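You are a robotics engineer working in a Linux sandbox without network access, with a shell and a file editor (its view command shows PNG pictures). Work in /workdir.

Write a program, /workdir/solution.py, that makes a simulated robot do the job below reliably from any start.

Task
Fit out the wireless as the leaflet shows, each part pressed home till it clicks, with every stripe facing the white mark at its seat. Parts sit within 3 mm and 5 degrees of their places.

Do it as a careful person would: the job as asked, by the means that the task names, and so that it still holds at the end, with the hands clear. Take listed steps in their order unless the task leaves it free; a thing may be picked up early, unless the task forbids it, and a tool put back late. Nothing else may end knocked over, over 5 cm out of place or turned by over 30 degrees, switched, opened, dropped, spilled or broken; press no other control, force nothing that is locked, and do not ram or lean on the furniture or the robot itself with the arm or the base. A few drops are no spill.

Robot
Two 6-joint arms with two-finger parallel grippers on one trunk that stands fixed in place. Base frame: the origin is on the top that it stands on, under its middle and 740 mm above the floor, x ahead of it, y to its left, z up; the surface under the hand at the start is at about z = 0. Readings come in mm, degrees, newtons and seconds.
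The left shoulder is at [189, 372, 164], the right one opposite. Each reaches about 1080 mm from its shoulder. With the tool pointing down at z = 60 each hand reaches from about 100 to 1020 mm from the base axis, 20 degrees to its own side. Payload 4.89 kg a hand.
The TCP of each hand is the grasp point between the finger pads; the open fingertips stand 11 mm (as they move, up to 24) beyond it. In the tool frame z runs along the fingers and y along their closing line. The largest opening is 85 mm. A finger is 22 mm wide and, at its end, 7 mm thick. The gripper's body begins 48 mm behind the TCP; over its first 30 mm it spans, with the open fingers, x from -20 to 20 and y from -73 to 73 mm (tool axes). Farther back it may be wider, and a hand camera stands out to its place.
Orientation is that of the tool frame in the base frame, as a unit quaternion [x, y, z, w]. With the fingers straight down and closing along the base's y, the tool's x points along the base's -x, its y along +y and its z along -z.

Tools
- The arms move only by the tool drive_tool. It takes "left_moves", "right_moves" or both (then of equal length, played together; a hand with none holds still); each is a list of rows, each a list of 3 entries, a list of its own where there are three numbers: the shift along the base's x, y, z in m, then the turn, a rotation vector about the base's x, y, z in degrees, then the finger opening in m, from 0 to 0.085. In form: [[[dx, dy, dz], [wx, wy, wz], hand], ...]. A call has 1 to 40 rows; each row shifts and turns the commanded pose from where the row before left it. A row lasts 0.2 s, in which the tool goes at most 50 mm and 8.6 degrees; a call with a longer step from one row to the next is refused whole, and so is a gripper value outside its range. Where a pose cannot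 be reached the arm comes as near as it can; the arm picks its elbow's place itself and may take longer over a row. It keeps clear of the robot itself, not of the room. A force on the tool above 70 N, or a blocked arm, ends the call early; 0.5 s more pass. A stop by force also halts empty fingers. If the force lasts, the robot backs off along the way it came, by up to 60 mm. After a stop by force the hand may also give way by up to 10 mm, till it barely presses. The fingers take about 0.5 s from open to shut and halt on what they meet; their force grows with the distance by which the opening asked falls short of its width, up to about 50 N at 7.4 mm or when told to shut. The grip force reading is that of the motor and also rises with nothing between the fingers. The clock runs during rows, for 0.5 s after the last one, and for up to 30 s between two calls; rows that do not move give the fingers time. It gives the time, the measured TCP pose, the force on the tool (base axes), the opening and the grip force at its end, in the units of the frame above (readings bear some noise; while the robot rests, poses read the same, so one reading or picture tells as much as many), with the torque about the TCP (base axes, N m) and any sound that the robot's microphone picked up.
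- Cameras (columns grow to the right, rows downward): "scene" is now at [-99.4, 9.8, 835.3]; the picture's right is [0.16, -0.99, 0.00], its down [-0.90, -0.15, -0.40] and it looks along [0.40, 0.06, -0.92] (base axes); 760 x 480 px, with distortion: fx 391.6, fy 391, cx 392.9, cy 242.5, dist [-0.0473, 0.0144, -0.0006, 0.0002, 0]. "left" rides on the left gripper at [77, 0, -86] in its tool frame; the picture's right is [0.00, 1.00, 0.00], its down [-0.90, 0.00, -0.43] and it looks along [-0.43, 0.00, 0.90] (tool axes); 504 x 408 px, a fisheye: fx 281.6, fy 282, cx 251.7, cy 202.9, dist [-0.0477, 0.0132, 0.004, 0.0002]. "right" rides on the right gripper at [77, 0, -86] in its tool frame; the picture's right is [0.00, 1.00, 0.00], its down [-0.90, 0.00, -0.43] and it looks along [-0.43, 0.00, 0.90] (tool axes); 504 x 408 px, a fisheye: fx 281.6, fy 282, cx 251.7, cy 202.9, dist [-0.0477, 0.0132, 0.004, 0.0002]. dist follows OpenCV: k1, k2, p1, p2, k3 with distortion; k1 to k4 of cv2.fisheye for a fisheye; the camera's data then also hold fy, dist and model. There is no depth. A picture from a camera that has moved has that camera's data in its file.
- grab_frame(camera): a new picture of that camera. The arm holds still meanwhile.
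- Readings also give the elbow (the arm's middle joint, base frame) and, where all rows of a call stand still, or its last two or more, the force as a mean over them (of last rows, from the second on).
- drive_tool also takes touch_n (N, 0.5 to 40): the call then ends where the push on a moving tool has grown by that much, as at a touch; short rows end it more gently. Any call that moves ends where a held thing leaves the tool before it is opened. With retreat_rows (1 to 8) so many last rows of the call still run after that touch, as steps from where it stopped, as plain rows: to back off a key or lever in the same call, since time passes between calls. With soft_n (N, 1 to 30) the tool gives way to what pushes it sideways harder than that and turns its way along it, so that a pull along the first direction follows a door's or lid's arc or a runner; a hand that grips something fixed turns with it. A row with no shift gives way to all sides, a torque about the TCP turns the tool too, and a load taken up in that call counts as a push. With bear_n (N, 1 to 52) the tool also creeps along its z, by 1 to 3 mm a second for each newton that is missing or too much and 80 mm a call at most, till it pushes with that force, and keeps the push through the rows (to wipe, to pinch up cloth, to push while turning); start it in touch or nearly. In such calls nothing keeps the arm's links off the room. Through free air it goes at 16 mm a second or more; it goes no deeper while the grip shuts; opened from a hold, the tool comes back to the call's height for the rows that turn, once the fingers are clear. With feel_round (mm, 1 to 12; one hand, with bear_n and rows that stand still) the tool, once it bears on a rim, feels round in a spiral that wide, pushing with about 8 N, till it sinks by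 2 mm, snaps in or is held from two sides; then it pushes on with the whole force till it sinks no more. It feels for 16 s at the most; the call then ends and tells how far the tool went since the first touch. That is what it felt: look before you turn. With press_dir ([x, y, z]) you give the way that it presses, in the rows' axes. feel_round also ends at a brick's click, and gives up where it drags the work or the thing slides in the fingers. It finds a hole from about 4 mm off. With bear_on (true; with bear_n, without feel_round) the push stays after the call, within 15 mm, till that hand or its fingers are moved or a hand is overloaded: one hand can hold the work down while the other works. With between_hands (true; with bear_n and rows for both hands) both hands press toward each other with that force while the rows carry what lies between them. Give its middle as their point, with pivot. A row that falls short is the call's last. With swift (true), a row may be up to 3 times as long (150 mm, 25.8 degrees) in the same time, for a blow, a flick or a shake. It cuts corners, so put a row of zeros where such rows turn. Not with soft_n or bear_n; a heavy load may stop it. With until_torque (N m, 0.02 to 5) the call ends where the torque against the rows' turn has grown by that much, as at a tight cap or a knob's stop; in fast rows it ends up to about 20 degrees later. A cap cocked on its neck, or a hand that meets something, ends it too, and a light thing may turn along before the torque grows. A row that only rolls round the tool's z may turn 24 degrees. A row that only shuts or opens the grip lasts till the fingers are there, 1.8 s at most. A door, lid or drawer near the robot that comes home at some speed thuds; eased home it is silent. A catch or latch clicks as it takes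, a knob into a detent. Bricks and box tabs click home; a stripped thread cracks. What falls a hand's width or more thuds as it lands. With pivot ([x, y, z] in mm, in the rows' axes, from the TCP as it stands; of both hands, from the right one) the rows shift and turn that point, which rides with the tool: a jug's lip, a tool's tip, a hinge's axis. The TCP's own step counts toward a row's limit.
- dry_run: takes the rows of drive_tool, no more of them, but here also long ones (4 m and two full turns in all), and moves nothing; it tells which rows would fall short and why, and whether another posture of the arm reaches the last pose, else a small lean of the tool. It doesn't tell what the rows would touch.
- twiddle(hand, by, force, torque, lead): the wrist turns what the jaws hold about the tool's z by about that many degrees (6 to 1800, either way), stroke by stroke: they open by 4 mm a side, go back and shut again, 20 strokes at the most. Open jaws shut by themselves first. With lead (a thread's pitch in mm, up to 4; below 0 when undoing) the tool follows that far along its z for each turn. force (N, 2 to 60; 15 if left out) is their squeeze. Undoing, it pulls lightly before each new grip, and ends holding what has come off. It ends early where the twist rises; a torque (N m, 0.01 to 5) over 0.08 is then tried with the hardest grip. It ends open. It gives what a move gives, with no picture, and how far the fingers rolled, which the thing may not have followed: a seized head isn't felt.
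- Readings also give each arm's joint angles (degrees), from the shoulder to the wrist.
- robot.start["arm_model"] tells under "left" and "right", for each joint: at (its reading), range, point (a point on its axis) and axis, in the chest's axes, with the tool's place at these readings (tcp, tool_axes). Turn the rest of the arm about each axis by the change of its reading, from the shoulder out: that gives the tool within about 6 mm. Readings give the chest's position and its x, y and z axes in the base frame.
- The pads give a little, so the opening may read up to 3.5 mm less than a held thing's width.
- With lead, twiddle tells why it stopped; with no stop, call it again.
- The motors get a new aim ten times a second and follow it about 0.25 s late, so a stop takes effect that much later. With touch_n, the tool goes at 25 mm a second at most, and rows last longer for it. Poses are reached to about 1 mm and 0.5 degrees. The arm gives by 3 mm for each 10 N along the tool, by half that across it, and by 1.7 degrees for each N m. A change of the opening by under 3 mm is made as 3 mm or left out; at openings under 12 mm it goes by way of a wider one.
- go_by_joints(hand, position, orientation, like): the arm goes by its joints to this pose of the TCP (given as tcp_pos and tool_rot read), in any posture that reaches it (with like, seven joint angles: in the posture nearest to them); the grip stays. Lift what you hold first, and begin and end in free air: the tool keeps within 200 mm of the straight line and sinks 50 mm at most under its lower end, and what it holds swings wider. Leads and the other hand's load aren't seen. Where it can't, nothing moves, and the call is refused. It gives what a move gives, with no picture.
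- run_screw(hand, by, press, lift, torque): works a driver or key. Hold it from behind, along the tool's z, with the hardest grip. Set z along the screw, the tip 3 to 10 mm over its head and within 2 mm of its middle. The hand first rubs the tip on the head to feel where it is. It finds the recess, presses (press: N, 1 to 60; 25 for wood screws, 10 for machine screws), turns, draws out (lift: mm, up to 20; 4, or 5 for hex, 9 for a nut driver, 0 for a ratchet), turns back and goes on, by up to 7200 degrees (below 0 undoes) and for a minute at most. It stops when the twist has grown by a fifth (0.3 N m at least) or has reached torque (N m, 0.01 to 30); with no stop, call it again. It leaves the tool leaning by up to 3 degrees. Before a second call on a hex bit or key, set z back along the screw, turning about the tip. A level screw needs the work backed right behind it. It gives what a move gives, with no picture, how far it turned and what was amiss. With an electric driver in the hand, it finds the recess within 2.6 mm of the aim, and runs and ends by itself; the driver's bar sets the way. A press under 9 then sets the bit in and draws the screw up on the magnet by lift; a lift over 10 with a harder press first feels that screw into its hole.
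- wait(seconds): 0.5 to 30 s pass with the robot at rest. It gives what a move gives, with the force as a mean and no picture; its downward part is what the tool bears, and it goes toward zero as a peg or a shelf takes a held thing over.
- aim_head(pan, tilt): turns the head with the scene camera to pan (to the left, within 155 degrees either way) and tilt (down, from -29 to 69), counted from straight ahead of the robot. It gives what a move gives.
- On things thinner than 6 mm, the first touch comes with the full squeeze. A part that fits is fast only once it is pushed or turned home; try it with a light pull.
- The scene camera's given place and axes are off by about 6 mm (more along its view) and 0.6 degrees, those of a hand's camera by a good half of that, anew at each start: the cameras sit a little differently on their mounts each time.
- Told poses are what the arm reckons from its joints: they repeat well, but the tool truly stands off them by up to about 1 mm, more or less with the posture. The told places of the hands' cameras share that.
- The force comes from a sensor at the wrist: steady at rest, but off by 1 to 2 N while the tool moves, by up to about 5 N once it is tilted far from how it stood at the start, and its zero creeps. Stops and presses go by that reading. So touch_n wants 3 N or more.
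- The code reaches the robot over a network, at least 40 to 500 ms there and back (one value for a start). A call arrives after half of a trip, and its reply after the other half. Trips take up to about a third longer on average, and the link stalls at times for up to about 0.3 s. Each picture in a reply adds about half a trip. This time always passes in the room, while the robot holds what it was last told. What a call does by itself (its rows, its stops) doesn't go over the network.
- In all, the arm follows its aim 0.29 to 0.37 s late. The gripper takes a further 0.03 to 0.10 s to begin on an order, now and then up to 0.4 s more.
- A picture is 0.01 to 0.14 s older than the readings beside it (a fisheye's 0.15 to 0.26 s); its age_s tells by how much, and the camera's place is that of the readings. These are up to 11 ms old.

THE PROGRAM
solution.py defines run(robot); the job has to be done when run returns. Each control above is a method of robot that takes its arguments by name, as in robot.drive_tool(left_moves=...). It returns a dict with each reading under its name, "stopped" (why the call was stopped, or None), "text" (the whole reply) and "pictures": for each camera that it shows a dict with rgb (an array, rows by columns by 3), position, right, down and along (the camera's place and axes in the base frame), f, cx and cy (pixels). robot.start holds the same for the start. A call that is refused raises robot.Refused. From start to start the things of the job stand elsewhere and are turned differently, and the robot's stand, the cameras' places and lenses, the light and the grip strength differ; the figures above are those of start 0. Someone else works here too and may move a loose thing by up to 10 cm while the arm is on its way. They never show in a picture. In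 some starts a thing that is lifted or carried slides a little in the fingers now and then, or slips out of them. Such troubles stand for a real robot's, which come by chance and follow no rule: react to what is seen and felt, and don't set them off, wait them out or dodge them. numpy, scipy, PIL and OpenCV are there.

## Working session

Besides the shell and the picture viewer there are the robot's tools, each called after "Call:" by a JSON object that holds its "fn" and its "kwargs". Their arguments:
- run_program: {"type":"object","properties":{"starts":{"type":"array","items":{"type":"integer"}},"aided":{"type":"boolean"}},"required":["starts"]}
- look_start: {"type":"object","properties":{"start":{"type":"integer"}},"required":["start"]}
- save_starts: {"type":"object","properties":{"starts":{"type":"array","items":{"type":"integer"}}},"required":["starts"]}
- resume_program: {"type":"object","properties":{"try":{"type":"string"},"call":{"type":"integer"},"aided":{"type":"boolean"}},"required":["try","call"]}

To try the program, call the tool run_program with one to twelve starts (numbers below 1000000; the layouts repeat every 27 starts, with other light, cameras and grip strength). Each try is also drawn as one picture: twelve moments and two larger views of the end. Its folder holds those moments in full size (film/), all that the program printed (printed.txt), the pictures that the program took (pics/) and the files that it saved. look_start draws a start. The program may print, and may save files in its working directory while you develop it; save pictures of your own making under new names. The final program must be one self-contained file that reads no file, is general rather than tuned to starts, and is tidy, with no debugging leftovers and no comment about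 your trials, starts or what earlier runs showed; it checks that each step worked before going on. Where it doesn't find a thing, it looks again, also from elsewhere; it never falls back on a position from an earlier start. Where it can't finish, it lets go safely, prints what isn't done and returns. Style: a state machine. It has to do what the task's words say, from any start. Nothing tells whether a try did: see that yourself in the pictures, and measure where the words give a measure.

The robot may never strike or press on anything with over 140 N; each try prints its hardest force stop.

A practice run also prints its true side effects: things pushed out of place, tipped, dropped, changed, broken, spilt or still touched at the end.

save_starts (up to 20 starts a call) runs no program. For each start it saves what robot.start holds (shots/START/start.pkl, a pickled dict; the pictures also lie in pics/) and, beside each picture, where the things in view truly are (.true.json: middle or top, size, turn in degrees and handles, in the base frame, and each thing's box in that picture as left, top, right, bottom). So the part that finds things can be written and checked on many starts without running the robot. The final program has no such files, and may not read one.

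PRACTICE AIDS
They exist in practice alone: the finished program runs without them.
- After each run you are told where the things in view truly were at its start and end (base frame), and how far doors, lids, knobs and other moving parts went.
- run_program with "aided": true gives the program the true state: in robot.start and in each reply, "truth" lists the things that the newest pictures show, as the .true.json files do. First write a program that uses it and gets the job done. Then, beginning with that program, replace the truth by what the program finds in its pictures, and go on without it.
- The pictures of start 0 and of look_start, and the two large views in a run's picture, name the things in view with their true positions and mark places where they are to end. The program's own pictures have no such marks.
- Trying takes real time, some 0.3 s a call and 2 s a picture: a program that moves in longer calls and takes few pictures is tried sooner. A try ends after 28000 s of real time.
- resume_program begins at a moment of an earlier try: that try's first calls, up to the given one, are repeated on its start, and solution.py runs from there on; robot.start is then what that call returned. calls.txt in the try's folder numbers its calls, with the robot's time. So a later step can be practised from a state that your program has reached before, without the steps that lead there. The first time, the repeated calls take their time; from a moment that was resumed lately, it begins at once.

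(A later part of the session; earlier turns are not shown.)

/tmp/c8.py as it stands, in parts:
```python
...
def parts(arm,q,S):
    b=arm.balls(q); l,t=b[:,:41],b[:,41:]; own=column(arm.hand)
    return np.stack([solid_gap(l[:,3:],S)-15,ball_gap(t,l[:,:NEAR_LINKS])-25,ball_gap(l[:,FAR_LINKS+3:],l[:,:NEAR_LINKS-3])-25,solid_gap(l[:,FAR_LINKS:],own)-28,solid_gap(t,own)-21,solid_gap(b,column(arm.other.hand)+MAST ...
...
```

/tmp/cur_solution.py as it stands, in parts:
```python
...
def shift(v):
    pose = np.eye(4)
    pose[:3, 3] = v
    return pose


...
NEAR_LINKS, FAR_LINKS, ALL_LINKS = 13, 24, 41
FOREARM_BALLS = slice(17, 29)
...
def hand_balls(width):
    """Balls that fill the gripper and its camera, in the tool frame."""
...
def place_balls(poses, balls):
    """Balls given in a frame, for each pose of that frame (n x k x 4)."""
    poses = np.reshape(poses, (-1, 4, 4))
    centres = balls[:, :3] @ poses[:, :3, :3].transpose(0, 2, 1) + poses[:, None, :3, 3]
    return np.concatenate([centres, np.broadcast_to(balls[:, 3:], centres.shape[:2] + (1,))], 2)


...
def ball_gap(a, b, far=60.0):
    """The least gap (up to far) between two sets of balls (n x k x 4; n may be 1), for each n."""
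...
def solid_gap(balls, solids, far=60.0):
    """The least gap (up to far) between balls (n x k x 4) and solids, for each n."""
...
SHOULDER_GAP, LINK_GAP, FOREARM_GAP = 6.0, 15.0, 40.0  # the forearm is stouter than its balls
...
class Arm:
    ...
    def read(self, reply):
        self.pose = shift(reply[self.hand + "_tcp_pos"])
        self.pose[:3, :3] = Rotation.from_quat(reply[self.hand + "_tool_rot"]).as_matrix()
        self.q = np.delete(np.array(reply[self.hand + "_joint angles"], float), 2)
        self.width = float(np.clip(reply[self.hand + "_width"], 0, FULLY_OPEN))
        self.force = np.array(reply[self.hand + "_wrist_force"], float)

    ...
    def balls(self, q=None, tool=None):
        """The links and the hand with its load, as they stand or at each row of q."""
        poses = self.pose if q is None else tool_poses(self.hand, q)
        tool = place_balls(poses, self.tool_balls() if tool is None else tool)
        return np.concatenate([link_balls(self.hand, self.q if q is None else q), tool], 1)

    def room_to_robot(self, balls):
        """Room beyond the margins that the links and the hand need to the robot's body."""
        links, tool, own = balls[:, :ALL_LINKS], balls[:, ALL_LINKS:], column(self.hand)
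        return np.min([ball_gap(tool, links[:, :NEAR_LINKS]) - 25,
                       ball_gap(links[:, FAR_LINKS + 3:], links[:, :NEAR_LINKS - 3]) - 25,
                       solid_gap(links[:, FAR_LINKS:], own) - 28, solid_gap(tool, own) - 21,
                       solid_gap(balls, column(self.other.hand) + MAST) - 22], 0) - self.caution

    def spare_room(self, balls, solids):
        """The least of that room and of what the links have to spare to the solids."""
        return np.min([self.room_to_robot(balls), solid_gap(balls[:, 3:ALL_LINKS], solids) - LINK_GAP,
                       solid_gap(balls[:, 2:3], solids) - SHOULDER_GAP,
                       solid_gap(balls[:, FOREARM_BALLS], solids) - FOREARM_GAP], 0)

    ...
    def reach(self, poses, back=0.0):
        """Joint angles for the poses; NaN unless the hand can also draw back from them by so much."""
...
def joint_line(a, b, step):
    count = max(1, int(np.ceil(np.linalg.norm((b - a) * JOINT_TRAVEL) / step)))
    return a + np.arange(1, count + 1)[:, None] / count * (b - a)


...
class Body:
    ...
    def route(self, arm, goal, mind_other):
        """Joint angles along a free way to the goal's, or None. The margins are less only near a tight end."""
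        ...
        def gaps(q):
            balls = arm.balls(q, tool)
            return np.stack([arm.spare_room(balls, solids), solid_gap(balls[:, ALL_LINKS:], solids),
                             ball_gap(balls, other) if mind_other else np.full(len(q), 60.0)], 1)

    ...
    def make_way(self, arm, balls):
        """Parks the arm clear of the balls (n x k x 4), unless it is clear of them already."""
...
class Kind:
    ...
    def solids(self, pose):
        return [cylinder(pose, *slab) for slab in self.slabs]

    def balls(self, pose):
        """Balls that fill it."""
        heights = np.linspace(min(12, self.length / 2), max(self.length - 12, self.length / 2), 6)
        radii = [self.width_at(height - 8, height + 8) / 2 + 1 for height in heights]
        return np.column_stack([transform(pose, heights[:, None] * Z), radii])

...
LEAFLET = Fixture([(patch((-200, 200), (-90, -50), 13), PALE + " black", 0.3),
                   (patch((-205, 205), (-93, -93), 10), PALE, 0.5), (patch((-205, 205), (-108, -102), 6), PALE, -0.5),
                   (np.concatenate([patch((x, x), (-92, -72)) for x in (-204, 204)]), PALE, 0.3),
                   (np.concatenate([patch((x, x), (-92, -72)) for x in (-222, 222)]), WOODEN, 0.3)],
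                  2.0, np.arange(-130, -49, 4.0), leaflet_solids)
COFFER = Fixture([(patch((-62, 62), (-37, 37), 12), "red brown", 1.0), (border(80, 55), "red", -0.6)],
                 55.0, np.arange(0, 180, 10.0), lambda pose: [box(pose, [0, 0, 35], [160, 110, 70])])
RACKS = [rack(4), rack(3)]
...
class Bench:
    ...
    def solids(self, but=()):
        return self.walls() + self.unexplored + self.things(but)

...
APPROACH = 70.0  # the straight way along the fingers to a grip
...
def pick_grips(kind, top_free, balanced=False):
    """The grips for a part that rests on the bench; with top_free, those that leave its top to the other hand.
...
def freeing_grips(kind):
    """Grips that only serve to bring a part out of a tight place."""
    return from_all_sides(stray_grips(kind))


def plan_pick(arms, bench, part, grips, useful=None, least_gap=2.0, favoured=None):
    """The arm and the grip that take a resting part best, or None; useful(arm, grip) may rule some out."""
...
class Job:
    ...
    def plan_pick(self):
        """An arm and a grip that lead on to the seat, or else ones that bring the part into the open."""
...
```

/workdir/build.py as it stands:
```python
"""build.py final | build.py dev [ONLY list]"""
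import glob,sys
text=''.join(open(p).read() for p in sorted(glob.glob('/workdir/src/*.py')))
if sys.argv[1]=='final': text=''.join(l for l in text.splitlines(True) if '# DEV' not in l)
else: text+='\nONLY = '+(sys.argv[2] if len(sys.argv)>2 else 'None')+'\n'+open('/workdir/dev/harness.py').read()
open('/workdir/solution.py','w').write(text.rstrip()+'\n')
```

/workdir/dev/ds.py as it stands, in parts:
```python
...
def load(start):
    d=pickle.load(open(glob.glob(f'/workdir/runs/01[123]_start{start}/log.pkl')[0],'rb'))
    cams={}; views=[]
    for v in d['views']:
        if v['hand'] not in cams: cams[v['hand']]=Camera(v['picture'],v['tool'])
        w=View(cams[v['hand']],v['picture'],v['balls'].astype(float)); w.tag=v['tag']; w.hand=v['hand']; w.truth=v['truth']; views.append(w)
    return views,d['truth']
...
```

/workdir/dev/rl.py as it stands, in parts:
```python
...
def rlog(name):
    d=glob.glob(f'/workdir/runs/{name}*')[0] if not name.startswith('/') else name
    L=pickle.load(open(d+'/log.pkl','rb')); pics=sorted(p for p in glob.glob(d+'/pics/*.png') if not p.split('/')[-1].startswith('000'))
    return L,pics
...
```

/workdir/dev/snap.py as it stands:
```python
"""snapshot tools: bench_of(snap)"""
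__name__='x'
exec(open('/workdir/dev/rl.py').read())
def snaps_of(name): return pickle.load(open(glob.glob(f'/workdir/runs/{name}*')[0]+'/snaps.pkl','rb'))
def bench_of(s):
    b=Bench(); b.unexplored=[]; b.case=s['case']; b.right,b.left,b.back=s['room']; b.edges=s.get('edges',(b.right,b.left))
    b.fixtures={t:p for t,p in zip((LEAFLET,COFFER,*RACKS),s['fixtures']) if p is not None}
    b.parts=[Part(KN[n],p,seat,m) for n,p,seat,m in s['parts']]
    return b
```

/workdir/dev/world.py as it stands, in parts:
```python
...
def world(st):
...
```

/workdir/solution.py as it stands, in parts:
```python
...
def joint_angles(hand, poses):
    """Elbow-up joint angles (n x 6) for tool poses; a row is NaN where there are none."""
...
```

```bash
cd /workdir && cat dev/world.py dev/mock.py | head -80; cat > /tmp/t3.py <<'E'
import sys; sys.argv=sys.argv[:1]
exec(open('/workdir/dev/world.py').read())
np.set_printoptions(suppress=True,linewidth=200,precision=2)
s=pickle.load(open('/tmp/s193.pkl','rb'))
b,body=world(4)
b.case=s['case']; b.fixtures=dict(zip((LEAFLET,COFFER,*RACKS),s['fix'])); b.right,b.left,b.back=s['room']; b.edges=s['edges']
for p,(pose,seat) in zip(b.parts,s['parts']): p.pose,p.seat=pose,seat
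part=b.parts[3]; kind=part.kind
def desc(plan):
    if not plan: return None
    arm,g=plan; t=part.pose@g.tool; so=b.solids(but=[part])
    return arm.hand,t[:3,3],t[:3,2],g.width,g.opening,round(g.cost,1),'gap',solid_gap(place_balls(t,hand_balls(g.opening)),so[1:]),'own',solid_gap(place_balls(t,hand_balls(g.opening)),kind.solids(part.pose))
t=time.process_time()
print('top_free',desc(plan_pick(body.arms,b,part,pick_grips(kind,True))),time.process_time()-t)
for freeing,gap in ((False, 2.0), (False, -1.5), (True, 2.0), (True, -1.5), (False, -5.0), (True, -5.0)):
    t=time.process_time(); print(freeing,gap,desc(plan_pick(body.arms,b,part,freeing_grips(kind) if freeing else pick_grips(kind,False),least_gap=gap)),time.process_time()-t)
for name,grips in (('top',pick_grips(kind,True)),('usual',pick_grips(kind,False)),('free',freeing_grips(kind))):
    tools=part.pose@np.array([g.tool for g in grips]); so=b.solids(but=[part])
    op=np.concatenate([place_balls(t,hand_balls(g.opening)) for t,g in zip(tools,grips)]); sh=np.concatenate([place_balls(t,hand_balls(g.width)) for t,g in zip(tools,grips)])
    gap=solid_gap(op,so[1:],12.); own=solid_gap(op,kind.solids(part.pose),12.)+4; fl=solid_gap(sh,so[:1])
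    g=np.minimum(gap,own); g[fl<1.5]=-99
    print(name)
    for i in np.argsort(-g)[:14]:
        r=[]
        for arm in body.arms:
            q=arm.reach(tools[i],APPROACH)
            r.append(None if np.isnan(q[0,0]) else round(float(arm.spare_room(arm.balls(q,hand_balls(0)),so)[0]),1))
        print('  ',tools[i][:3,3],tools[i][:3,2],tools[i][:3,0],round(grips[i].opening-grips[i].width),'gap %.1f own %.1f'%(gap[i],own[i]),r)
E
python3 /tmp/t3.py
```

```text
exec(open('/workdir/dev/ds.py').read())
exec(open('/workdir/dev/mock.py').read())
K={'red':RED,'gold':GOLD,'grey':GREY,'blue':BLUE,'clear':CLEAR,'green':GREEN,'orange':ORANGE,'screening':CAN,'tuning':DIAL,'fluted':KNOB}
poses=pickle.load(open('/workdir/dev/poses.pkl','rb')); calib=pickle.load(open('/workdir/dev/calib.pkl','rb'))
def world(st):
    T=pickle.load(open(glob.glob(f'/workdir/runs/01[123]_start{st}/log.pkl')[0],'rb'))['truth']
    b=Bench(); b.unexplored=[]; b.case=calib[st][0]; up=lambda t:upright([*t['centre'][:2],0],t['yaw'])
    b.fixtures[LEAFLET]=up(tfind(T,'leaflet')[0]); c=[t for t in T if 'coffer' in t['name']][0]; b.fixtures[COFFER]=upright([*c['centre'][:2],0],-84)
    b.fixtures[RACKS[0]]=up(tfind(T,'long valve rack')[0])@shift(-30*X); b.fixtures[RACKS[1]]=up(tfind(T,'short valve rack')[0])
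    b.right=c['centre'][1]-220; b.left=max(540,c['centre'][1]+1135); b.edges=(min(b.right,-540),b.left)
    order=[RED,GOLD,GREY,BLUE,CLEAR,GREEN,ORANGE,CAN,DIAL,KNOB]
    b.parts=sorted([Part(K[n],shift(np.r_[(c-K[n].middle(P))[:2],0])@P) for n,P,c in poses[st]],key=lambda p:order.index(p.kind))
    return b,Body(Mock(globals(),st),b)
"""kinematic stand-in for the robot (no pictures)"""
import pickle,json,numpy as np
from scipy.spatial.transform import Rotation as Rot
class Mock:
    class Refused(Exception): pass
    def __init__(s,S,start,truth=None):
        s.S=S; s.start=pickle.load(open(f'/workdir/shots/{start}/start.pkl','rb')); s.r=dict(s.start); s.t=0; s.truth=truth or json.load(open(f'/workdir/shots/{start}/pics/000_scene.true.json'))['things']
        s.pose={}; s.mount={}; s.calls=0; s.hold={}
        for h in('left','right'):
            P=np.eye(4); P[:3,3]=s.start[h+'_tcp_pos']; P[:3,:3]=Rot.from_quat(s.start[h+'_tool_rot']).as_matrix(); s.pose[h]=P
            s.mount[h]=np.linalg.inv(P)@S['picture_pose'](s.start['pictures'][h])
    def drive_tool(s,left_moves=None,right_moves=None,**k):
        s.r=dict(s.r); s.r['stopped']=None; s.calls+=1
        for h,rows in(('left',left_moves),('right',right_moves)):
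            if not rows: continue
            assert len(rows)<=40
            P=s.pose[h]
            for d,w,o in rows:
                assert np.linalg.norm(d)<=.05 and (np.linalg.norm(w)<=8.6 or np.linalg.norm(w)<=24 and np.linalg.norm(d)<1e-6),(d,w)
                P=P.copy(); P[:3,3]+=np.array(d)*1000; P[:3,:3]=Rot.from_rotvec(w,degrees=True).as_matrix()@P[:3,:3]; s.t+=.2
            s.t+=.8; q=s.S["joint_angles"](h,P)[0]
            if np.isnan(q[0]): print("mock: short"); continue
            s.pose[h]=P
            s.r[h+'_tcp_pos']=P[:3,3]; s.r[h+'_tool_rot']=Rot.from_matrix(P[:3,:3]).as_quat(); s.r[h+'_joint angles']=np.insert(q,2,0); s.r[h+'_width']=o*1000 if o>0 else s.hold[h]
        s.r['time']=s.t
        return s.r
    def grab_frame(s,camera):
        C=s.pose[camera]@s.mount[camera]; p=dict(s.start['pictures'][camera]); p.update(position=C[:3,3],right=C[:3,0],down=C[:3,1],along=C[:3,2]); s.t+=1
        return dict(pictures={camera:p},truth=s.truth)
top_free ('left', array([  88.73, -199.2 ,   33.34]), array([ 0.4 ,  0.05, -0.91]), np.float64(30.0), np.float64(52.0), np.float64(21.6), 'gap', array([3.46]), 'own', array([8.72])) 0.8962933319999999
False 2.0 ('left', array([  87.37, -148.02,   34.23]), array([ 0.38,  0.31, -0.87]), np.float64(36.17333269600007), np.float64(58.17333269600007), np.float64(29.6), 'gap', array([5.67]), 'own', array([11.01])) 1.543835502
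False -1.5 ('left', array([  87.66, -156.  ,   33.91]), array([ 0.38,  0.31, -0.87]), np.float64(36.17333269600007), np.float64(58.17333269600007), np.float64(28.4), 'gap', array([5.35]), 'own', array([11.01])) 1.5634391240000003
True 2.0 ('left', array([  88.91, -175.33,   37.55]), array([ 0.31,  0.05, -0.95]), np.float64(33.48749857226567), np.float64(55.48749857226567), 16.8, 'gap', array([5.36]), 'own', array([10.82])) 3.2937878649999996
True -1.5 ('left', array([  85.7 , -172.97,   35.56]), array([ 0.56,  0.31, -0.77]), np.float64(35.18749851914067), np.float64(47.18749851914067), 22.6, 'gap', array([9.8]), 'own', array([3.18])) 3.6023227900000006
False -5.0 ('left', array([  87.66, -156.  ,   33.91]), array([ 0.38,  0.31, -0.87]), np.float64(36.17333269600007), np.float64(58.17333269600007), np.float64(28.4), 'gap', array([5.35]), 'own', array([11.01])) 2.6223767000000002
True -5.0 ('left', array([  85.7 , -172.97,   35.56]), array([ 0.56,  0.31, -0.77]), np.float64(35.18749851914067), np.float64(47.18749851914067), 22.6, 'gap', array([9.8]), 'own', array([3.18])) 3.0558694390000003
top
   [  87.99 -175.22   33.99] [ 0.4   0.05 -0.91] [ 0.04 -1.   -0.04] 22 gap 5.5 own 14.5 [None, None]
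   [  87.99 -175.22   33.99] [ 0.4   0.05 -0.91] [-0.04  1.    0.04] 22 gap 5.5 own 14.5 [-0.7, None]
   [  88.16 -181.22   33.87] [ 0.4   0.05 -0.91] [ 0.04 -1.   -0.04] 22 gap 4.9 own 13.8 [None, None]
   [  88.16 -181.22   33.87] [ 0.4   0.05 -0.91] [-0.04  1.    0.04] 22 gap 4.9 own 13.8 [5.2, None]
   [  88.32 -187.21   33.74] [ 0.4   0.05 -0.91] [-0.04  1.    0.04] 22 gap 4.2 own 13.2 [11.1, None]
   [  88.32 -187.21   33.74] [ 0.4   0.05 -0.91] [ 0.04 -1.   -0.04] 22 gap 4.2 own 13.2 [None, None]
   [  88.07 -170.31   33.6 ] [ 0.4  -0.21 -0.89] [ 0.07  0.98 -0.2 ] 22 gap 4.2 own 14.4 [-63.8, None]
   [  88.07 -170.31   33.6 ] [ 0.4  -0.21 -0.89] [-0.07 -0.98  0.2 ] 22 gap 4.2 own 14.4 [-63.8, 5.1]
   [  88.51 -193.21   33.58] [ 0.4   0.05 -0.91] [ 0.04 -1.   -0.04] 22 gap 3.7 own 12.7 [None, None]
   [  88.51 -193.21   33.58] [ 0.4   0.05 -0.91] [-0.04  1.    0.04] 22 gap 3.7 own 12.7 [17.0, None]
   [  88.24 -176.27   33.48] [ 0.4  -0.21 -0.89] [ 0.07  0.98 -0.2 ] 22 gap 3.6 own 13.8 [-58.3, None]
   [  88.24 -176.27   33.48] [ 0.4  -0.21 -0.89] [-0.07 -0.98  0.2 ] 22 gap 3.6 own 13.8 [-58.3, -1.7]
   [  88.43 -180.06   33.21] [ 0.38  0.31 -0.87] [-0.14  0.95  0.28] 22 gap 3.6 own 14.4 [20.0, None]
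   [  88.43 -180.06   33.21] [ 0.38  0.31 -0.87] [ 0.14 -0.95 -0.28] 22 gap 3.6 own 14.4 [None, None]
usual
   [  86.94 -143.25   35.01] [ 0.4   0.05 -0.91] [-0.04  1.    0.04] 22 gap 7.6 own 15.1 [-31.8, -0.6]
   [  86.94 -143.25   35.01] [ 0.4   0.05 -0.91] [ 0.04 -1.   -0.04] 22 gap 7.6 own 15.1 [None, -0.6]
   [  87.23 -151.24   34.68] [ 0.4   0.05 -0.91] [ 0.04 -1.   -0.04] 22 gap 7.3 own 15.1 [None, -8.3]
   [  87.23 -151.24   34.68] [ 0.4   0.05 -0.91] [-0.04  1.    0.04] 22 gap 7.3 own 15.1 [-24.1, -8.3]
   [  87.52 -159.23   34.39] [ 0.4   0.05 -0.91] [-0.04  1.    0.04] 22 gap 6.9 own 15.0 [-16.3, -15.8]
   [  87.52 -159.23   34.39] [ 0.4   0.05 -0.91] [ 0.04 -1.   -0.04] 22 gap 6.9 own 15.0 [None, -15.8]
   [  87.77 -167.22   34.15] [ 0.4   0.05 -0.91] [-0.04  1.    0.04] 22 gap 6.3 own 14.6 [-8.5, None]
   [  87.77 -167.22   34.15] [ 0.4   0.05 -0.91] [ 0.04 -1.   -0.04] 22 gap 6.3 own 14.6 [None, None]
   [  87.02 -138.42   34.62] [ 0.4  -0.21 -0.89] [-0.07 -0.98  0.2 ] 22 gap 6.3 own 15.0 [-79.4, -2.6]
   [  87.02 -138.42   34.62] [ 0.4  -0.21 -0.89] [ 0.07  0.98 -0.2 ] 22 gap 6.3 own 15.0 [-79.4, None]
   [  87.31 -146.41   34.3 ] [ 0.4  -0.21 -0.89] [-0.07 -0.98  0.2 ] 22 gap 6.0 own 15.0 [-80.6, 5.0]
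   [  87.31 -146.41   34.3 ] [ 0.4  -0.21 -0.89] [ 0.07  0.98 -0.2 ] 22 gap 6.0 own 15.0 [-80.6, None]
   [  87.37 -148.02   34.23] [ 0.38  0.31 -0.87] [ 0.14 -0.95 -0.28] 22 gap 5.7 own 15.0 [None, None]
   [  87.37 -148.02   34.23] [ 0.38  0.31 -0.87] [-0.14  0.95  0.28] 22 gap 5.7 own 15.0 [20.0, None]
free
   [  82.63 -167.43   34.62] [ 0.59  0.05 -0.81] [-0.04  1.    0.04] 22 gap 12.0 own 14.9 [-11.1, None]
   [  82.72 -171.43   34.54] [ 0.59  0.05 -0.81] [ 0.04 -1.   -0.04] 22 gap 12.0 own 15.1 [None, -14.4]
   [  82.81 -175.43   34.45] [ 0.59  0.05 -0.81] [-0.04  1.    0.04] 22 gap 12.0 own 14.8 [-3.2, None]
   [  82.63 -167.43   34.62] [ 0.59  0.05 -0.81] [ 0.04 -1.   -0.04] 22 gap 12.0 own 14.9 [None, -10.5]
   [  82.72 -171.43   34.54] [ 0.59  0.05 -0.81] [-0.04  1.    0.04] 22 gap 12.0 own 15.1 [-7.1, None]
   [  82.81 -175.43   34.45] [ 0.59  0.05 -0.81] [ 0.04 -1.   -0.04] 22 gap 12.0 own 14.8 [None, None]
   [  82.63 -167.43   34.62] [ 0.59  0.05 -0.81] [ 0.04 -1.   -0.04] 12 gap 9.8 own 9.7 [None, -10.5]
   [  82.63 -167.43   34.62] [ 0.59  0.05 -0.81] [-0.04  1.    0.04] 12 gap 9.8 own 9.7 [-11.1, None]
   [  82.72 -171.43   34.54] [ 0.59  0.05 -0.81] [ 0.04 -1.   -0.04] 12 gap 9.3 own 10.0 [None, -14.4]
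   [  82.72 -171.43   34.54] [ 0.59  0.05 -0.81] [-0.04  1.    0.04] 12 gap 9.3 own 10.0 [-7.1, None]
   [  82.81 -175.43   34.45] [ 0.59  0.05 -0.81] [ 0.04 -1.   -0.04] 12 gap 8.9 own 9.6 [None, None]
   [  82.81 -175.43   34.45] [ 0.59  0.05 -0.81] [-0.04  1.    0.04] 12 gap 8.9 own 9.6 [-3.2, None]
   [  85.7  -172.97   35.56] [ 0.56  0.31 -0.77] [ 0.19 -0.95 -0.25] 12 gap 9.8 own 7.2 [20.0, None]
   [  85.7  -172.97   35.56] [ 0.56  0.31 -0.77] [-0.19  0.95  0.25] 12 gap 9.8 own 7.2 [20.0, None]
```

```bash
cd /workdir && sed -n '/def route/,$p' src/e_motion.py; python3 build.py dev "[0,1,2,3]"
```

```text
    def route(self, arm, goal, mind_other):
        """Joint angles along a free way to the goal's, or None. The margins are less only near a tight end."""
        solids, tool, other = self.bench.solids(), arm.tool_balls(), arm.other.balls()

        def gaps(q):
            balls = arm.balls(q, tool)
            return np.stack([arm.spare_room(balls, solids), solid_gap(balls[:, ALL_LINKS:], solids),
                             ball_gap(balls, other) if mind_other else np.full(len(q), 60.0)], 1)

        ends = np.array([arm.q, goal])
        at_ends, margins = gaps(ends) - 2, [0.0, TRANSIT_GAP, ARMS_GAP + arm.caution]
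        for widening in (0.08, 0.0):
            def free(q):
                away = np.linalg.norm((q[:, None] - ends) * JOINT_TRAVEL, axis=2, keepdims=True)
                return np.all(gaps(q) >= np.minimum(margins, (at_ends + widening * away).min(1)), 1)

            way = self.find_way(arm, goal, free)
            if way is not None:
                return way
        return None

    def find_way(self, arm, goal, free):
        """The straight way by the joints, or else the shortest detour, whose postures are all free; or None."""
        direct = joint_line(arm.q, goal, 30)
        if free(direct).all():
            return direct
        nodes = self.waypoints(arm, goal)
        nodes = np.concatenate([[arm.q, goal], nodes[free(nodes)]])
        lengths = np.linalg.norm((nodes[:, None] - nodes) * JOINT_TRAVEL, axis=2) + 60
        lengths[0, 1] = lengths[1, 0] = np.inf
        passed = set()
        for _ in range(120):
            before = dijkstra(lengths, indices=1, return_predecessors=True)[1]
            if before[0] < 0:
                break
            chain = [0]
            while chain[-1] != 1:
                chain.append(before[chain[-1]])
            for a, b in zip(chain, chain[1:]):
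                if (a, b) not in passed:
                    if not free(joint_line(nodes[a], nodes[b], 30)).all():
                        lengths[a, b] = lengths[b, a] = np.inf
                        break
                    passed.add((a, b))
            else:
                return np.concatenate([joint_line(nodes[a], nodes[b], 30) for a, b in zip(chain, chain[1:])])
        return None

    def waypoints(self, arm, goal):
        """Postures that a detour may pass: the ends and the way between them, raised and scattered; and parked ones."""
        shares = np.concatenate([[0, 0, 0, 1, 1, 1], self.rng.uniform(0, 1, 90)])[:, None]
        q = arm.q + shares * (goal - arm.q)
        q[6:66] += self.rng.normal(0, 1, (60, 6)) * [12, 8, 8, 10, 8, 15]
        q[66:, 0] += self.rng.uniform(-45, 20, 30)
        q[66:, 1:5] = self.rng.choice(PARKED, 30)[:, 1:5]
        poses = tool_poses(arm.hand, q)
        poses[:66, 2, 3] += np.concatenate([[50, 120, 220] * 2, self.rng.uniform(0, 220, 60)])
        q = joint_angles(arm.hand, poses)
        return q[~np.isnan(q[:, 0])]

    def go_along(self, arm, way, last, rest):
        fine = np.concatenate([joint_line(a, b, 8) for a, b in zip([arm.q, *way], way)])
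        poses = tool_poses(arm.hand, fine)
        poses[-1] = poses[-1] if last is None else last
        self.follow(arm, poses, rest)

    def make_way(self, arm, balls):
        """Parks the arm clear of the balls (n x k x 4), unless it is clear of them already."""
        balls = balls[::max(1, len(balls) // 12)][None, :, :].reshape(1, -1, 4)
        if ball_gap(arm.balls(), balls, 80.0)[0] >= 48 + arm.other.caution:
            return
        parked = PARKED.copy()
        parked[:, 5] = arm.q[5]
        parked = parked[arm.fits(parked, self.bench.solids(), TRANSIT_GAP)]
        places = arm.balls(parked)
        gap = np.minimum(ball_gap(places, balls, 80.0), ball_gap(places, arm.other.balls(), 80.0))
        cost = np.where(gap > ARMS_GAP, arm.travel_cost(parked) - 30 * gap, np.inf)
        for best in np.argsort(cost)[:3]:
            way = self.route(arm, parked[best], True) if np.isfinite(cost[best]) else None
            if way is not None:
                return self.go_along(arm, way, None, 1)

    def travel(self, arm, goal, rest=2, keep_other=False, then=None):
        """Goes to a pose by a free way. The other arm makes way, also for the poses in then, unless it is kept."""
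        q = joint_angles(arm.hand, goal)[0]
        way = None if np.isnan(q[0]) else self.route(arm, q, keep_other)
        if way is not None and not keep_other:
            swept = arm.balls(way)
            later = [] if then is None else [arm.balls(joint_angles(arm.hand, then))]
            self.make_way(arm.other, np.concatenate([swept[::-1]] + later))
            gaps = ball_gap(swept, arm.other.balls())
            if gaps.min() < ARMS_GAP + arm.caution:
                way = self.route(arm, q, True) if gaps[-1] > TRANSIT_GAP else None
        if way is None:
            arm.shunned += [] if keep_other else [q]
            raise NoWay(f"no free way for the {arm.hand} arm")
        self.go_along(arm, way, goal, rest)

    def travel_to_any(self, goals, **options):
        """Goes to the first of the goals (arm, pose) to which there is a way, and returns that arm."""
        for arm, pose in itertools.islice(goals, 6):
            try:
                self.travel(arm, pose, **options)
                return arm
            except NoWay:
                continue
        raise NoWay("no place to go to can be reached")

    def viewpoints(self, arms, target, distances, sights, costs=0.0, holder=None, held=None):
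        """Arms and poses that show the target along one of the sights, the handiest first.

        The costs go with the sights. The arm keeps clear of the balls in holder and held, the sight of the former.
        """
        yaws, solids = np.arange(0, 360, 24), self.bench.solids()
        costs = np.tile(np.repeat(np.broadcast_to(costs, len(sights)), len(yaws)), len(distances))

        def options(arm):
            poses = arm.camera.aims(target, distances, sights, yaws)
            q, eyes = arm.reach(poses), (poses @ arm.camera.mount)[:, :3, 3]

            def test(batch):
                balls, out = arm.balls(q[batch]), eyes[batch] - target
                sight = beads(target + 45 * unit(out), target + 0.7 * out, 6, 14)
                good = arm.fits(q[batch], solids, TRANSIT_GAP - 5) & (ball_gap(sight, balls[:, :ALL_LINKS]) > 10)
                good &= solid_gap(sight, TRUNK + self.bench.tall_things()) > 0
                if holder is not None:
                    good &= ball_gap(balls, np.concatenate([holder, held])[None]) > ARMS_GAP + arm.caution
                    good &= ball_gap(sight, holder[None]) > 0
                return good

            total = arm.travel_cost(q) + costs
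            return ((total[i], arm.hand, i, arm, poses[i]) for i in in_order(total, test))

        return (option[-2:] for option in heapq.merge(*map(options, arms)))
```

Call:
{"fn": "run_program", "kwargs": {"starts": [193,220], "aided": true}}

```text
start 193: the program ran to its end; ended at 1223 s after 429 calls; force stops 0; side effects: none; picture: runs/049_start193/film.png
truly, at the start (base frame, mm): wireless case middle [308.0, 97.0, 33.0], turned 9.0 degrees; red valve middle [271.0, 273.0, 15.0], turned 46.0 degrees; gold valve middle [491.0, 320.0, 15.0], turned 134.0 degrees; grey valve middle [193.0, 604.0, 18.0], turned 141.0 degrees; clear valve middle [335.0, -294.0, 19.0], turned -97.0 degrees; blue valve middle [96.0, -171.0, 17.0], turned -158.0 degrees; green coil middle [334.0, 447.0, 15.0], turned -29.0 degrees; screening can middle [413.0, 334.0, 22.0], turned 143.0 degrees; orange coil middle [428.0, -350.0, 15.0], turned -14.0 degrees; screening can middle [407.0, -73.0, 22.0], turned 4.0 degrees; fluted knob middle [462.0, 420.0, 9.0], turned 31.0 degrees; fluted knob middle [417.0, -133.0, 9.0], turned -143.0 degrees; tuning dial middle [429.0, -214.0, 11.0], turned 68.0 degrees; wireless leaflet middle [626.0, 116.0, 133.0], turned -91.0 degrees; long valve rack middle [232.0, 472.0, 11.0], turned -98.0 degrees
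truly, at the end (base frame, mm): wireless case middle [308.0, 97.0, 33.0], turned 9.0 degrees; red valve middle [182.0, 130.0, 97.0], turned 9.0 degrees; gold valve middle [241.0, 139.0, 101.0], turned 9.0 degrees; grey valve middle [300.0, 149.0, 104.0], turned 9.0 degrees; clear valve middle [335.0, -294.0, 19.0], turned -97.0 degrees; blue valve middle [419.0, 167.0, 102.0], turned 9.0 degrees; green coil middle [334.0, 447.0, 15.0], turned -29.0 degrees; screening can middle [413.0, 334.0, 22.0], turned 143.0 degrees; orange coil middle [428.0, -350.0, 15.0], turned -14.0 degrees; screening can middle [407.0, -73.0, 22.0], turned 4.0 degrees; fluted knob middle [462.0, 420.0, 9.0], turned 31.0 degrees; fluted knob middle [417.0, -133.0, 9.0], turned -143.0 degrees; tuning dial middle [429.0, -214.0, 11.0], turned 68.0 degrees; wireless leaflet middle [626.0, 116.0, 133.0], turned -91.0 degrees; short valve rack middle [146.0, -140.0, 11.0], turned -93.0 degrees
truly, parts that move: coffer lid turns from 0 (shut) to 100 (open) degrees: -0 at the start, -0 to -0 on the way, -0 at the end
Not done: clear valve at V4
Not done: green coil at LONG
Not done: orange coil at MEDIUM
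Not done: can at LONG
Not done: can at MEDIUM
Not done: dial at its shaft
Not done: knob at VOLUME
Not done: knob at TONE
end 1223.1 cpu 426 MB 257

start 220: the program ran to its end; ended at 1231 s after 400 calls; force stops 0; side effects: none; picture: runs/049_start220/film.png
truly, at the start (base frame, mm): wireless case middle [308.0, 97.0, 33.0], turned 9.0 degrees; red valve middle [271.0, 273.0, 15.0], turned 46.0 degrees; gold valve middle [491.0, 320.0, 15.0], turned 134.0 degrees; grey valve middle [193.0, 604.0, 18.0], turned 141.0 degrees; clear valve middle [335.0, -294.0, 19.0], turned -97.0 degrees; blue valve middle [96.0, -171.0, 17.0], turned -158.0 degrees; green coil middle [334.0, 447.0, 15.0], turned -29.0 degrees; screening can middle [413.0, 334.0, 22.0], turned 143.0 degrees; orange coil middle [428.0, -350.0, 15.0], turned -14.0 degrees; screening can middle [407.0, -73.0, 22.0], turned 4.0 degrees; fluted knob middle [462.0, 420.0, 9.0], turned 31.0 degrees; fluted knob middle [417.0, -133.0, 9.0], turned -143.0 degrees; tuning dial middle [429.0, -214.0, 11.0], turned 68.0 degrees; wireless leaflet middle [626.0, 116.0, 133.0], turned -91.0 degrees; long valve rack middle [232.0, 472.0, 11.0], turned -98.0 degrees; coffer lid middle [645.0, -325.0, 59.0], turned to -0.0 degrees (shut 0.0, open 100.0)
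truly, at the end (base frame, mm): wireless case middle [308.0, 97.0, 33.0], turned 9.0 degrees; red valve middle [182.0, 130.0, 97.0], turned 8.0 degrees; gold valve middle [241.0, 139.0, 101.0], turned 9.0 degrees; grey valve middle [300.0, 148.0, 104.0], turned 8.0 degrees; clear valve middle [335.0, -294.0, 19.0], turned -97.0 degrees; blue valve middle [96.0, -171.0, 17.0], turned -158.0 degrees; screening can middle [407.0, -73.0, 22.0], turned 4.0 degrees; fluted knob middle [417.0, -133.0, 9.0], turned -143.0 degrees; short valve rack middle [143.0, -140.0, 11.0], turned -94.0 degrees
truly, parts that move: coffer lid turns from 0 (shut) to 100 (open) degrees: -0 at the start, -0 to -0 on the way, -0 at the end
Not done: blue valve at V5
Not done: clear valve at V4
Not done: green coil at LONG
Not done: orange coil at MEDIUM
Not done: can at LONG
Not done: can at MEDIUM
Not done: dial at its shaft
Not done: knob at VOLUME
Not done: knob at TONE
end 1231.0 cpu 465 MB 258
```

```bash
cd /workdir; for s in 193 220; do echo == $s; sed -n '/next_step blue/,$p' runs/049_start$s/trace.txt | cut -c1-260 | head -70; done
```

```text
== 193
[456s cpu29 #58] next_step blue valve
[456s cpu29 #58] approach 
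[494s cpu54 #59] grasp 
[494s cpu73 #59] approach 
[535s cpu91 #60] grasp 
[535s cpu110 #60] approach 
[575s cpu129 #61] grasp 
[575s cpu138 #61] approach 
[619s cpu170 #62] grasp 
grasp: a finger met something beside the blue valve
[641s cpu186 #62] recover 
[644s cpu186 #62] approach 
approach: no grip on the blue valve
[644s cpu205 #62] recover 
[663s cpu205 #62] approach 
[663s cpu205 #62] search 
[670s cpu205 #63] approach 
[670s cpu205 #63] search 
fallen [  97. -172.   22.] -> [  96. -172.   18.] 0.81 2
[737s cpu221 #78] approach 
[767s cpu240 #79] grasp 
grasp: a finger met something beside the blue valve
[788s cpu255 #79] recover 
[791s cpu255 #79] approach 
[814s cpu268 #80] grasp 
grasp: a finger met something beside the blue valve
[832s cpu280 #80] recover 
[835s cpu280 #80] approach 
[835s cpu280 #80] search 
fallen [  96. -171.   18.] -> [  96. -171.   18.] 0.88 0
[876s cpu290 #87] approach 
approach: no grip on the blue valve
[876s cpu308 #87] recover 
[897s cpu308 #87] approach 
[897s cpu308 #87] search 
fallen [  95. -171.   17.] -> [  95. -171.   18.] 0.88 0
[979s cpu324 #102] approach 
[1008s cpu345 #103] grasp 
grasp: a finger met something beside the blue valve
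[1029s cpu361 #103] recover 
[1032s cpu361 #103] approach 
[1049s cpu376 #104] grasp 
grasp: a finger met something beside the blue valve
[1069s cpu392 #104] recover 
[1072s cpu392 #104] approach 
[1090s cpu407 #105] grasp 
  refit 0.85
[1113s cpu422 #106] lay_down 
[1122s cpu422 #106] approach 
[1124s cpu423 #107] grasp 
  refit 0.7
[1134s cpu423 #108] pass_to_top 
  refit 0.67
[1155s cpu424 #110] measure 
  sight 0.97
  sight 0.84
  sight 0.96
  sight 0.86
stripes [[79.27, 0.09], [104.1, 1.49], [118.0, 0.01]] expected 100.0 seen 100.4 1.37
[1171s cpu425 #114] come_over_seat 
[1176s cpu425 #115] lower 
touch at 11.9 [ 1.9 -0.2 -1.4] 
touch at 2.0 [ 1.5 -0.3  1.1] 
[1188s cpu425 #116] align 
[1189s cpu425 #116] centre_key 
   TEXT None ["right joints allow a turn about the tool's z of: [240.0, -100.0]"]
   TEXT stopped in row 17 (right hand): the torque grew by the amount asked; the commanded pose is now the measured one ["right joints allow a turn about the tool's z of: [250.0, -100.0]", 'stopped in row 17 (right hand): the torque grew by the amount asked; t
key 14.4 [-0.5  0.5  0. ]
   TEXT None ["right joints allow a turn about the tool's z of: [220.0, -120.0]"]
   TEXT stopped in row 21 (right hand): the torque grew by the amount asked; the commanded pose is now the measured one ["right joints allow a turn about the tool's z of: [220.0, -130.0]", 'stopped in row 21 (right hand): the torque grew by the amount asked; t
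== 220
[434s cpu29 #59] next_step blue valve
[434s cpu29 #59] approach 
[463s cpu53 #60] grasp 
[463s cpu69 #60] approach 
[502s cpu81 #61] grasp 
grasp: a finger met something beside the blue valve
[522s cpu95 #61] recover 
[524s cpu95 #61] approach 
[539s cpu108 #62] grasp 
[539s cpu118 #62] approach 
[579s cpu146 #63] grasp 
grasp: a finger met something beside the blue valve
[599s cpu160 #63] recover 
[602s cpu160 #63] approach 
[618s cpu174 #64] grasp 
grasp: a finger met something beside the blue valve
[640s cpu191 #64] recover 
[642s cpu191 #64] approach 
[642s cpu191 #64] search 
[644s cpu191 #65] approach 
[644s cpu191 #65] search 
fallen [  98. -172.   16.] -> [  97. -171.   17.] 0.84 2
[725s cpu211 #80] approach 
[747s cpu225 #81] grasp 
grasp: a finger met something beside the blue valve
[765s cpu238 #81] recover 
[768s cpu238 #81] approach 
approach: no grip on the blue valve
[768s cpu252 #81] recover 
[783s cpu252 #81] approach 
[783s cpu252 #81] search 
fallen [  97. -172.   17.] -> [  97. -172.   18.] 0.82 2
[833s cpu264 #88] approach 
[864s cpu282 #89] grasp 
grasp: a finger met something beside the blue valve
[888s cpu298 #89] recover 
[890s cpu298 #89] approach 
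[919s cpu317 #90] grasp 
grasp: a finger met something beside the blue valve
[943s cpu335 #90] recover 
[946s cpu335 #90] approach 
[946s cpu335 #90] search 
fallen [  96. -172.   17.] -> [  97. -172.   18.] 0.78 1
[1041s cpu354 #105] approach 
[1067s cpu370 #106] grasp 
grasp: a finger met something beside the blue valve
[1089s cpu386 #106] recover 
[1091s cpu386 #106] approach 
[1107s cpu398 #107] grasp 
grasp: a finger met something beside the blue valve
[1127s cpu413 #107] recover 
[1130s cpu413 #107] approach 
[1149s cpu429 #108] grasp 
grasp: a finger met something beside the blue valve
[1169s cpu443 #108] recover 
[1172s cpu443 #108] approach 
[1172s cpu443 #108] search 
fallen [  97. -172.   19.] -> [  96. -172.   18.] 0.8 1
[1210s cpu451 #115] approach 
approach: no grip on the blue valve
[1210s cpu465 #115] recover 
[1227s cpu465 #115] next_step 
[1227s cpu465 #115] finish 
Not done: blue valve at V5
Not done: clear valve at V4
Not done: green coil at LONG
Not done: orange coil at MEDIUM
Not done: can at LONG
Not done: can at MEDIUM
Not done: dial at its shaft
```

```bash
cd /workdir && cp final_046.py solution.py && cat > /tmp/t4.py <<'E'
import sys; sys.argv=sys.argv[:1]
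exec(open('/workdir/dev/world.py').read())
exec(open('/workdir/dev/snap.py').read())
s=snaps_of('049_start220')[0]
L,pics=rlog('049_start220')
b=bench_of(s); _,body=world(4); body.bench=b
part=b.parts[3]; kind=part.kind
print(s['room'],s['edges'],part.middle,[None if f is None else f[:2,3] for f in s['fixtures']])
for a in s['arms']: print(a[1],a[2],a[3],[np.round(x) for x in a[5]],a[6],a[7])
for i in range(56,63): print(i,L[i]['state'],L[i]['hand'],{h:(t[:3,3],t[:3,2]) for h,t in L[i]['tools'].items()})
for arm,a in zip(body.arms,s['arms']):
    arm.pose=L[58]['tools'][arm.hand]; arm.q=joint_angles(arm.hand,arm.pose)[0]; arm.stop=a[7]; body.robot.pose[arm.hand]=arm.pose
    print(arm.hand,arm.q)
def desc(plan):
    if not plan: return None
    arm,g=plan; t=part.pose@g.tool; so=b.solids(but=[part])
    return arm.hand,t[:3,3],t[:3,2],joint_angles(arm.hand,t)[0],g.opening-g.width,round(g.cost,1),'gap',solid_gap(place_balls(t,hand_balls(g.opening)),so[1:])
t=time.process_time()
plan=plan_pick(body.arms,b,part,pick_grips(kind,True))
print('top_free',desc(plan),time.process_time()-t)
for freeing,gap in ((False, 2.0), (False, -1.5), (True, 2.0)):
    t=time.process_time(); print(freeing,gap,desc(plan_pick(body.arms,b,part,freeing_grips(kind) if freeing else pick_grips(kind,False),least_gap=gap)),time.process_time()-t)
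E
python3 /tmp/t4.py
```

```text
Traceback (most recent call last):
  File "/tmp/t4.py", line 6, in <module>
    b=bench_of(s); _,body=world(4); body.bench=b
                          ~~~~~^^^
  File "<string>", line 12, in world
  File "<string>", line 12, in <lambda>
ValueError: Kind(name='orange coil', colour='orange', outline=[(0, 4), (3, 4), (3, 10.5), (14.0, 10.5), (14.0, 15.0), (34.0, 15.0), (34, 14.2), (62, 14.2), (66, 13.5)], rims=[(14.0, 15.0, -1), (34.0, 15.0, 0), (66, 13.5, 1)], hold=67, lean=-3, striped=True, bore=0.0, side_lean=0.0) is not in list
```

```bash
cd /workdir && sed -i "s#^exec(open('/workdir/dev/world.py').read())#exec(open('/workdir/dev/snap.py').read()); exec(open('/workdir/dev/world.py').read().split('\\\\n',1)[1])#; /^exec(open('\/workdir\/dev\/snap.py').read())\$/d" /tmp/t4.py && head -4 /tmp/t4.py && python3 /tmp/t4.py
```

```text
import sys; sys.argv=sys.argv[:1]
exec(open('/workdir/dev/snap.py').read()); exec(open('/workdir/dev/world.py').read().split('\n',1)[1])
s=snaps_of('049_start220')[0]
L,pics=rlog('049_start220')
(np.float64(-546.0), np.float64(814.0), 680.0) (np.float64(-546.0), np.float64(814.0)) [  95.83 -171.38   17.15] [array([628.8, 117.6]), array([ 646.2, -323.4]), array([231.16, 442.96]), array([ 145.96, -138.8 ])]
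[ 73.5  23.4 109.  130.5  90.8 165.1] 48.1 48.17333269600007 [array([ 86.,  28.,  95., 122., 114.,  -1.]), array([ 86.,  35.,  81.,  98., 114.,   5.]), array([ 73.,  24., 109., 132.,  90., 165.])] 0.0 -120.0
[ 60.1   5.2  29.7  34.7  89.9 -21.8] 48.1 48.17333269600007 [] 0.0 -120.0
56 come_over_seat right {'left': (array([472.1, 286.2, 408.9]), array([ 0., -0., -1.])), 'right': (array([305. , 151.1, 265.5]), array([-0.02, -0.05, -1.  ]))}
57 lower right {'left': (array([472.1, 286.1, 408.9]), array([ 0., -0., -1.])), 'right': (array([304.5, 150.1, 160.8]), array([-0.01, -0.04, -1.  ]))}
58 inspect right {'left': (array([472.1, 286.2, 408.9]), array([ 0., -0., -1.])), 'right': (array([361.7, 129.8, 172. ]), array([-0.46,  0.51, -0.73]))}
59 approach right {'left': (array([472.1, 286.1, 408.9]), array([ 0., -0., -1.])), 'right': (array([  92.7, -101.2,   97.3]), array([ 0.02, -0.46, -0.89]))}
60 approach left {'left': (array([  92.7, -146.3,  106.6]), array([-0.  ,  0.04, -1.  ])), 'right': (array([124.1, -39.1, 666.3]), array([-0., -0., -1.]))}
61 approach left {'left': (array([  92.5, -169.1,  102.7]), array([-0.01,  0.29, -0.96])), 'right': (array([124.1, -39.1, 666.3]), array([-0., -0., -1.]))}
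62 approach left {'left': (array([  93.3, -169.6,  102.7]), array([-0.01,  0.29, -0.96])), 'right': (array([124.1, -39.1, 666.3]), array([-0., -0., -1.]))}
left [ -0.17 -10.19  90.17  80.19  89.75  -8.2 ]
right [ 32.95  19.67 101.13 112.27  47.56 -43.76]
top_free ('left', array([  88.94, -200.21,   33.71]), array([ 0.41,  0.05, -0.91]), array([ 84.06,  33.07,  99.49, 132.37, 114.05,  -4.49]), np.float64(22.0), np.float64(21.6), 'gap', array([3.87])) 1.4159054130000002
False 2.0 ('left', array([  88.07, -157.01,   34.07]), array([ 0.38,  0.3 , -0.87]), array([ 83.84,  33.79,  94.6 , 111.84, 114.41,   2.06]), np.float64(22.0), np.float64(28.4), 'gap', array([5.51])) 2.530978597
False -1.5 ('left', array([  88.07, -157.01,   34.07]), array([ 0.38,  0.3 , -0.87]), array([ 83.84,  33.79,  94.6 , 111.84, 114.41,   2.06]), np.float64(22.0), np.float64(28.4), 'gap', array([5.51])) 1.382895306
True 2.0 ('left', array([  89.23, -176.32,   37.8 ]), array([ 0.31,  0.04, -0.95]), array([ 81.53,  29.16, 103.88, 133.18, 108.08,  -6.97]), np.float64(22.0), 16.8, 'gap', array([5.65])) 2.0464106620000004
```

```bash
cd /workdir && cat > /tmp/t5.py <<'E'
exec(open('/tmp/t4.py').read().split('t=time.process_time()\nplan')[0].replace('print(','(lambda *a:0)('))
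plan=plan_pick(body.arms,b,part,pick_grips(kind,True)); arm,g=plan
goal=part.pose@g.tool; above=goal@shift(-Z*APPROACH); arm.width=g.opening
q=joint_angles(arm.hand,above)[0]; print(q)
S=b.solids()
def terms(arm,q):
    balls=arm.balls(np.atleast_2d(q))
    return np.stack([arm.room_to_robot(balls), solid_gap(balls[:, 3:ALL_LINKS], S) - LINK_GAP, solid_gap(balls[:, 2:3], S) - SHOULDER_GAP, solid_gap(balls[:, FOREARM_BALLS], S) - FOREARM_GAP, solid_gap(balls[:,ALL_LINKS:],S)],1)
print(terms(arm,joint_line(arm.q,q,60)))
for FOREARM_GAP in (40.,15.):
  for seed in range(4):
    body.rng=np.random.default_rng(seed)
    t=time.process_time(); way=body.route(arm,q,False); print(FOREARM_GAP,'route',None if way is None else len(way),round(time.process_time()-t,1))
    if way is not None:
        swept=arm.balls(way); later=[arm.balls(joint_angles(arm.hand,goal))]
        o=arm.other; keep=(o.pose.copy(),o.q.copy())
        body.make_way(o,np.concatenate([swept[::-1]]+later)); gaps=ball_gap(swept,o.balls()); print('  other',o.q,gaps.min(),gaps[-1])
        o.pose,o.q=keep; body.robot.pose[o.hand]=keep[0]
E
python3 /tmp/t5.py
```

```text
[ 86.68  28.28  95.38 122.3  114.02  -1.62]
[[32.   45.   54.   20.   60.  ]
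 [32.   45.   54.   20.   60.  ]
 [32.   45.   54.   20.   60.  ]
 [32.   45.   54.   20.   60.  ]
 [32.   45.   54.   20.   60.  ]
 [32.   45.   54.   20.   60.  ]
 [32.   45.   54.   20.   60.  ]
 [32.   45.   54.   20.   60.  ]
 [32.   45.   54.   20.   60.  ]
 [32.   45.   54.   20.   60.  ]
 [32.   45.   54.   20.   60.  ]
 [32.   45.   54.   20.   60.  ]
 [32.   45.   54.   20.   60.  ]
 [32.   45.   54.   20.   56.02]
 [23.63 45.   54.   20.   56.65]]
40.0 route 30 0.0
  other [ 32.95  19.67 101.13 112.27  47.56 -43.76] -78.91065979003906 -22.884254455566406
40.0 route 30 0.0
  other [ 32.95  19.67 101.13 112.27  47.56 -43.76] -78.91065979003906 -22.884254455566406
40.0 route 30 0.0
  other [ 32.95  19.67 101.13 112.27  47.56 -43.76] -78.91065979003906 -22.884254455566406
40.0 route 30 0.0
  other [ 32.95  19.67 101.13 112.27  47.56 -43.76] -78.91065979003906 -22.884254455566406
15.0 route 30 0.0
  other [ 60.   -10.    50.    40.    90.   -43.76] 53.90196228027344 53.90196228027344
15.0 route 42 0.1
  other [ 60.   -10.    70.    60.    90.   -43.76] 53.90196228027344 53.90196228027344
15.0 route 42 0.1
  other [ 60.   -10.    70.    60.    90.   -43.76] 53.90196228027344 53.90196228027344
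15.0 route 42 0.1
  other [ 60.   -10.    70.    60.    90.   -43.76] 53.90196228027344 53.90196228027344
```

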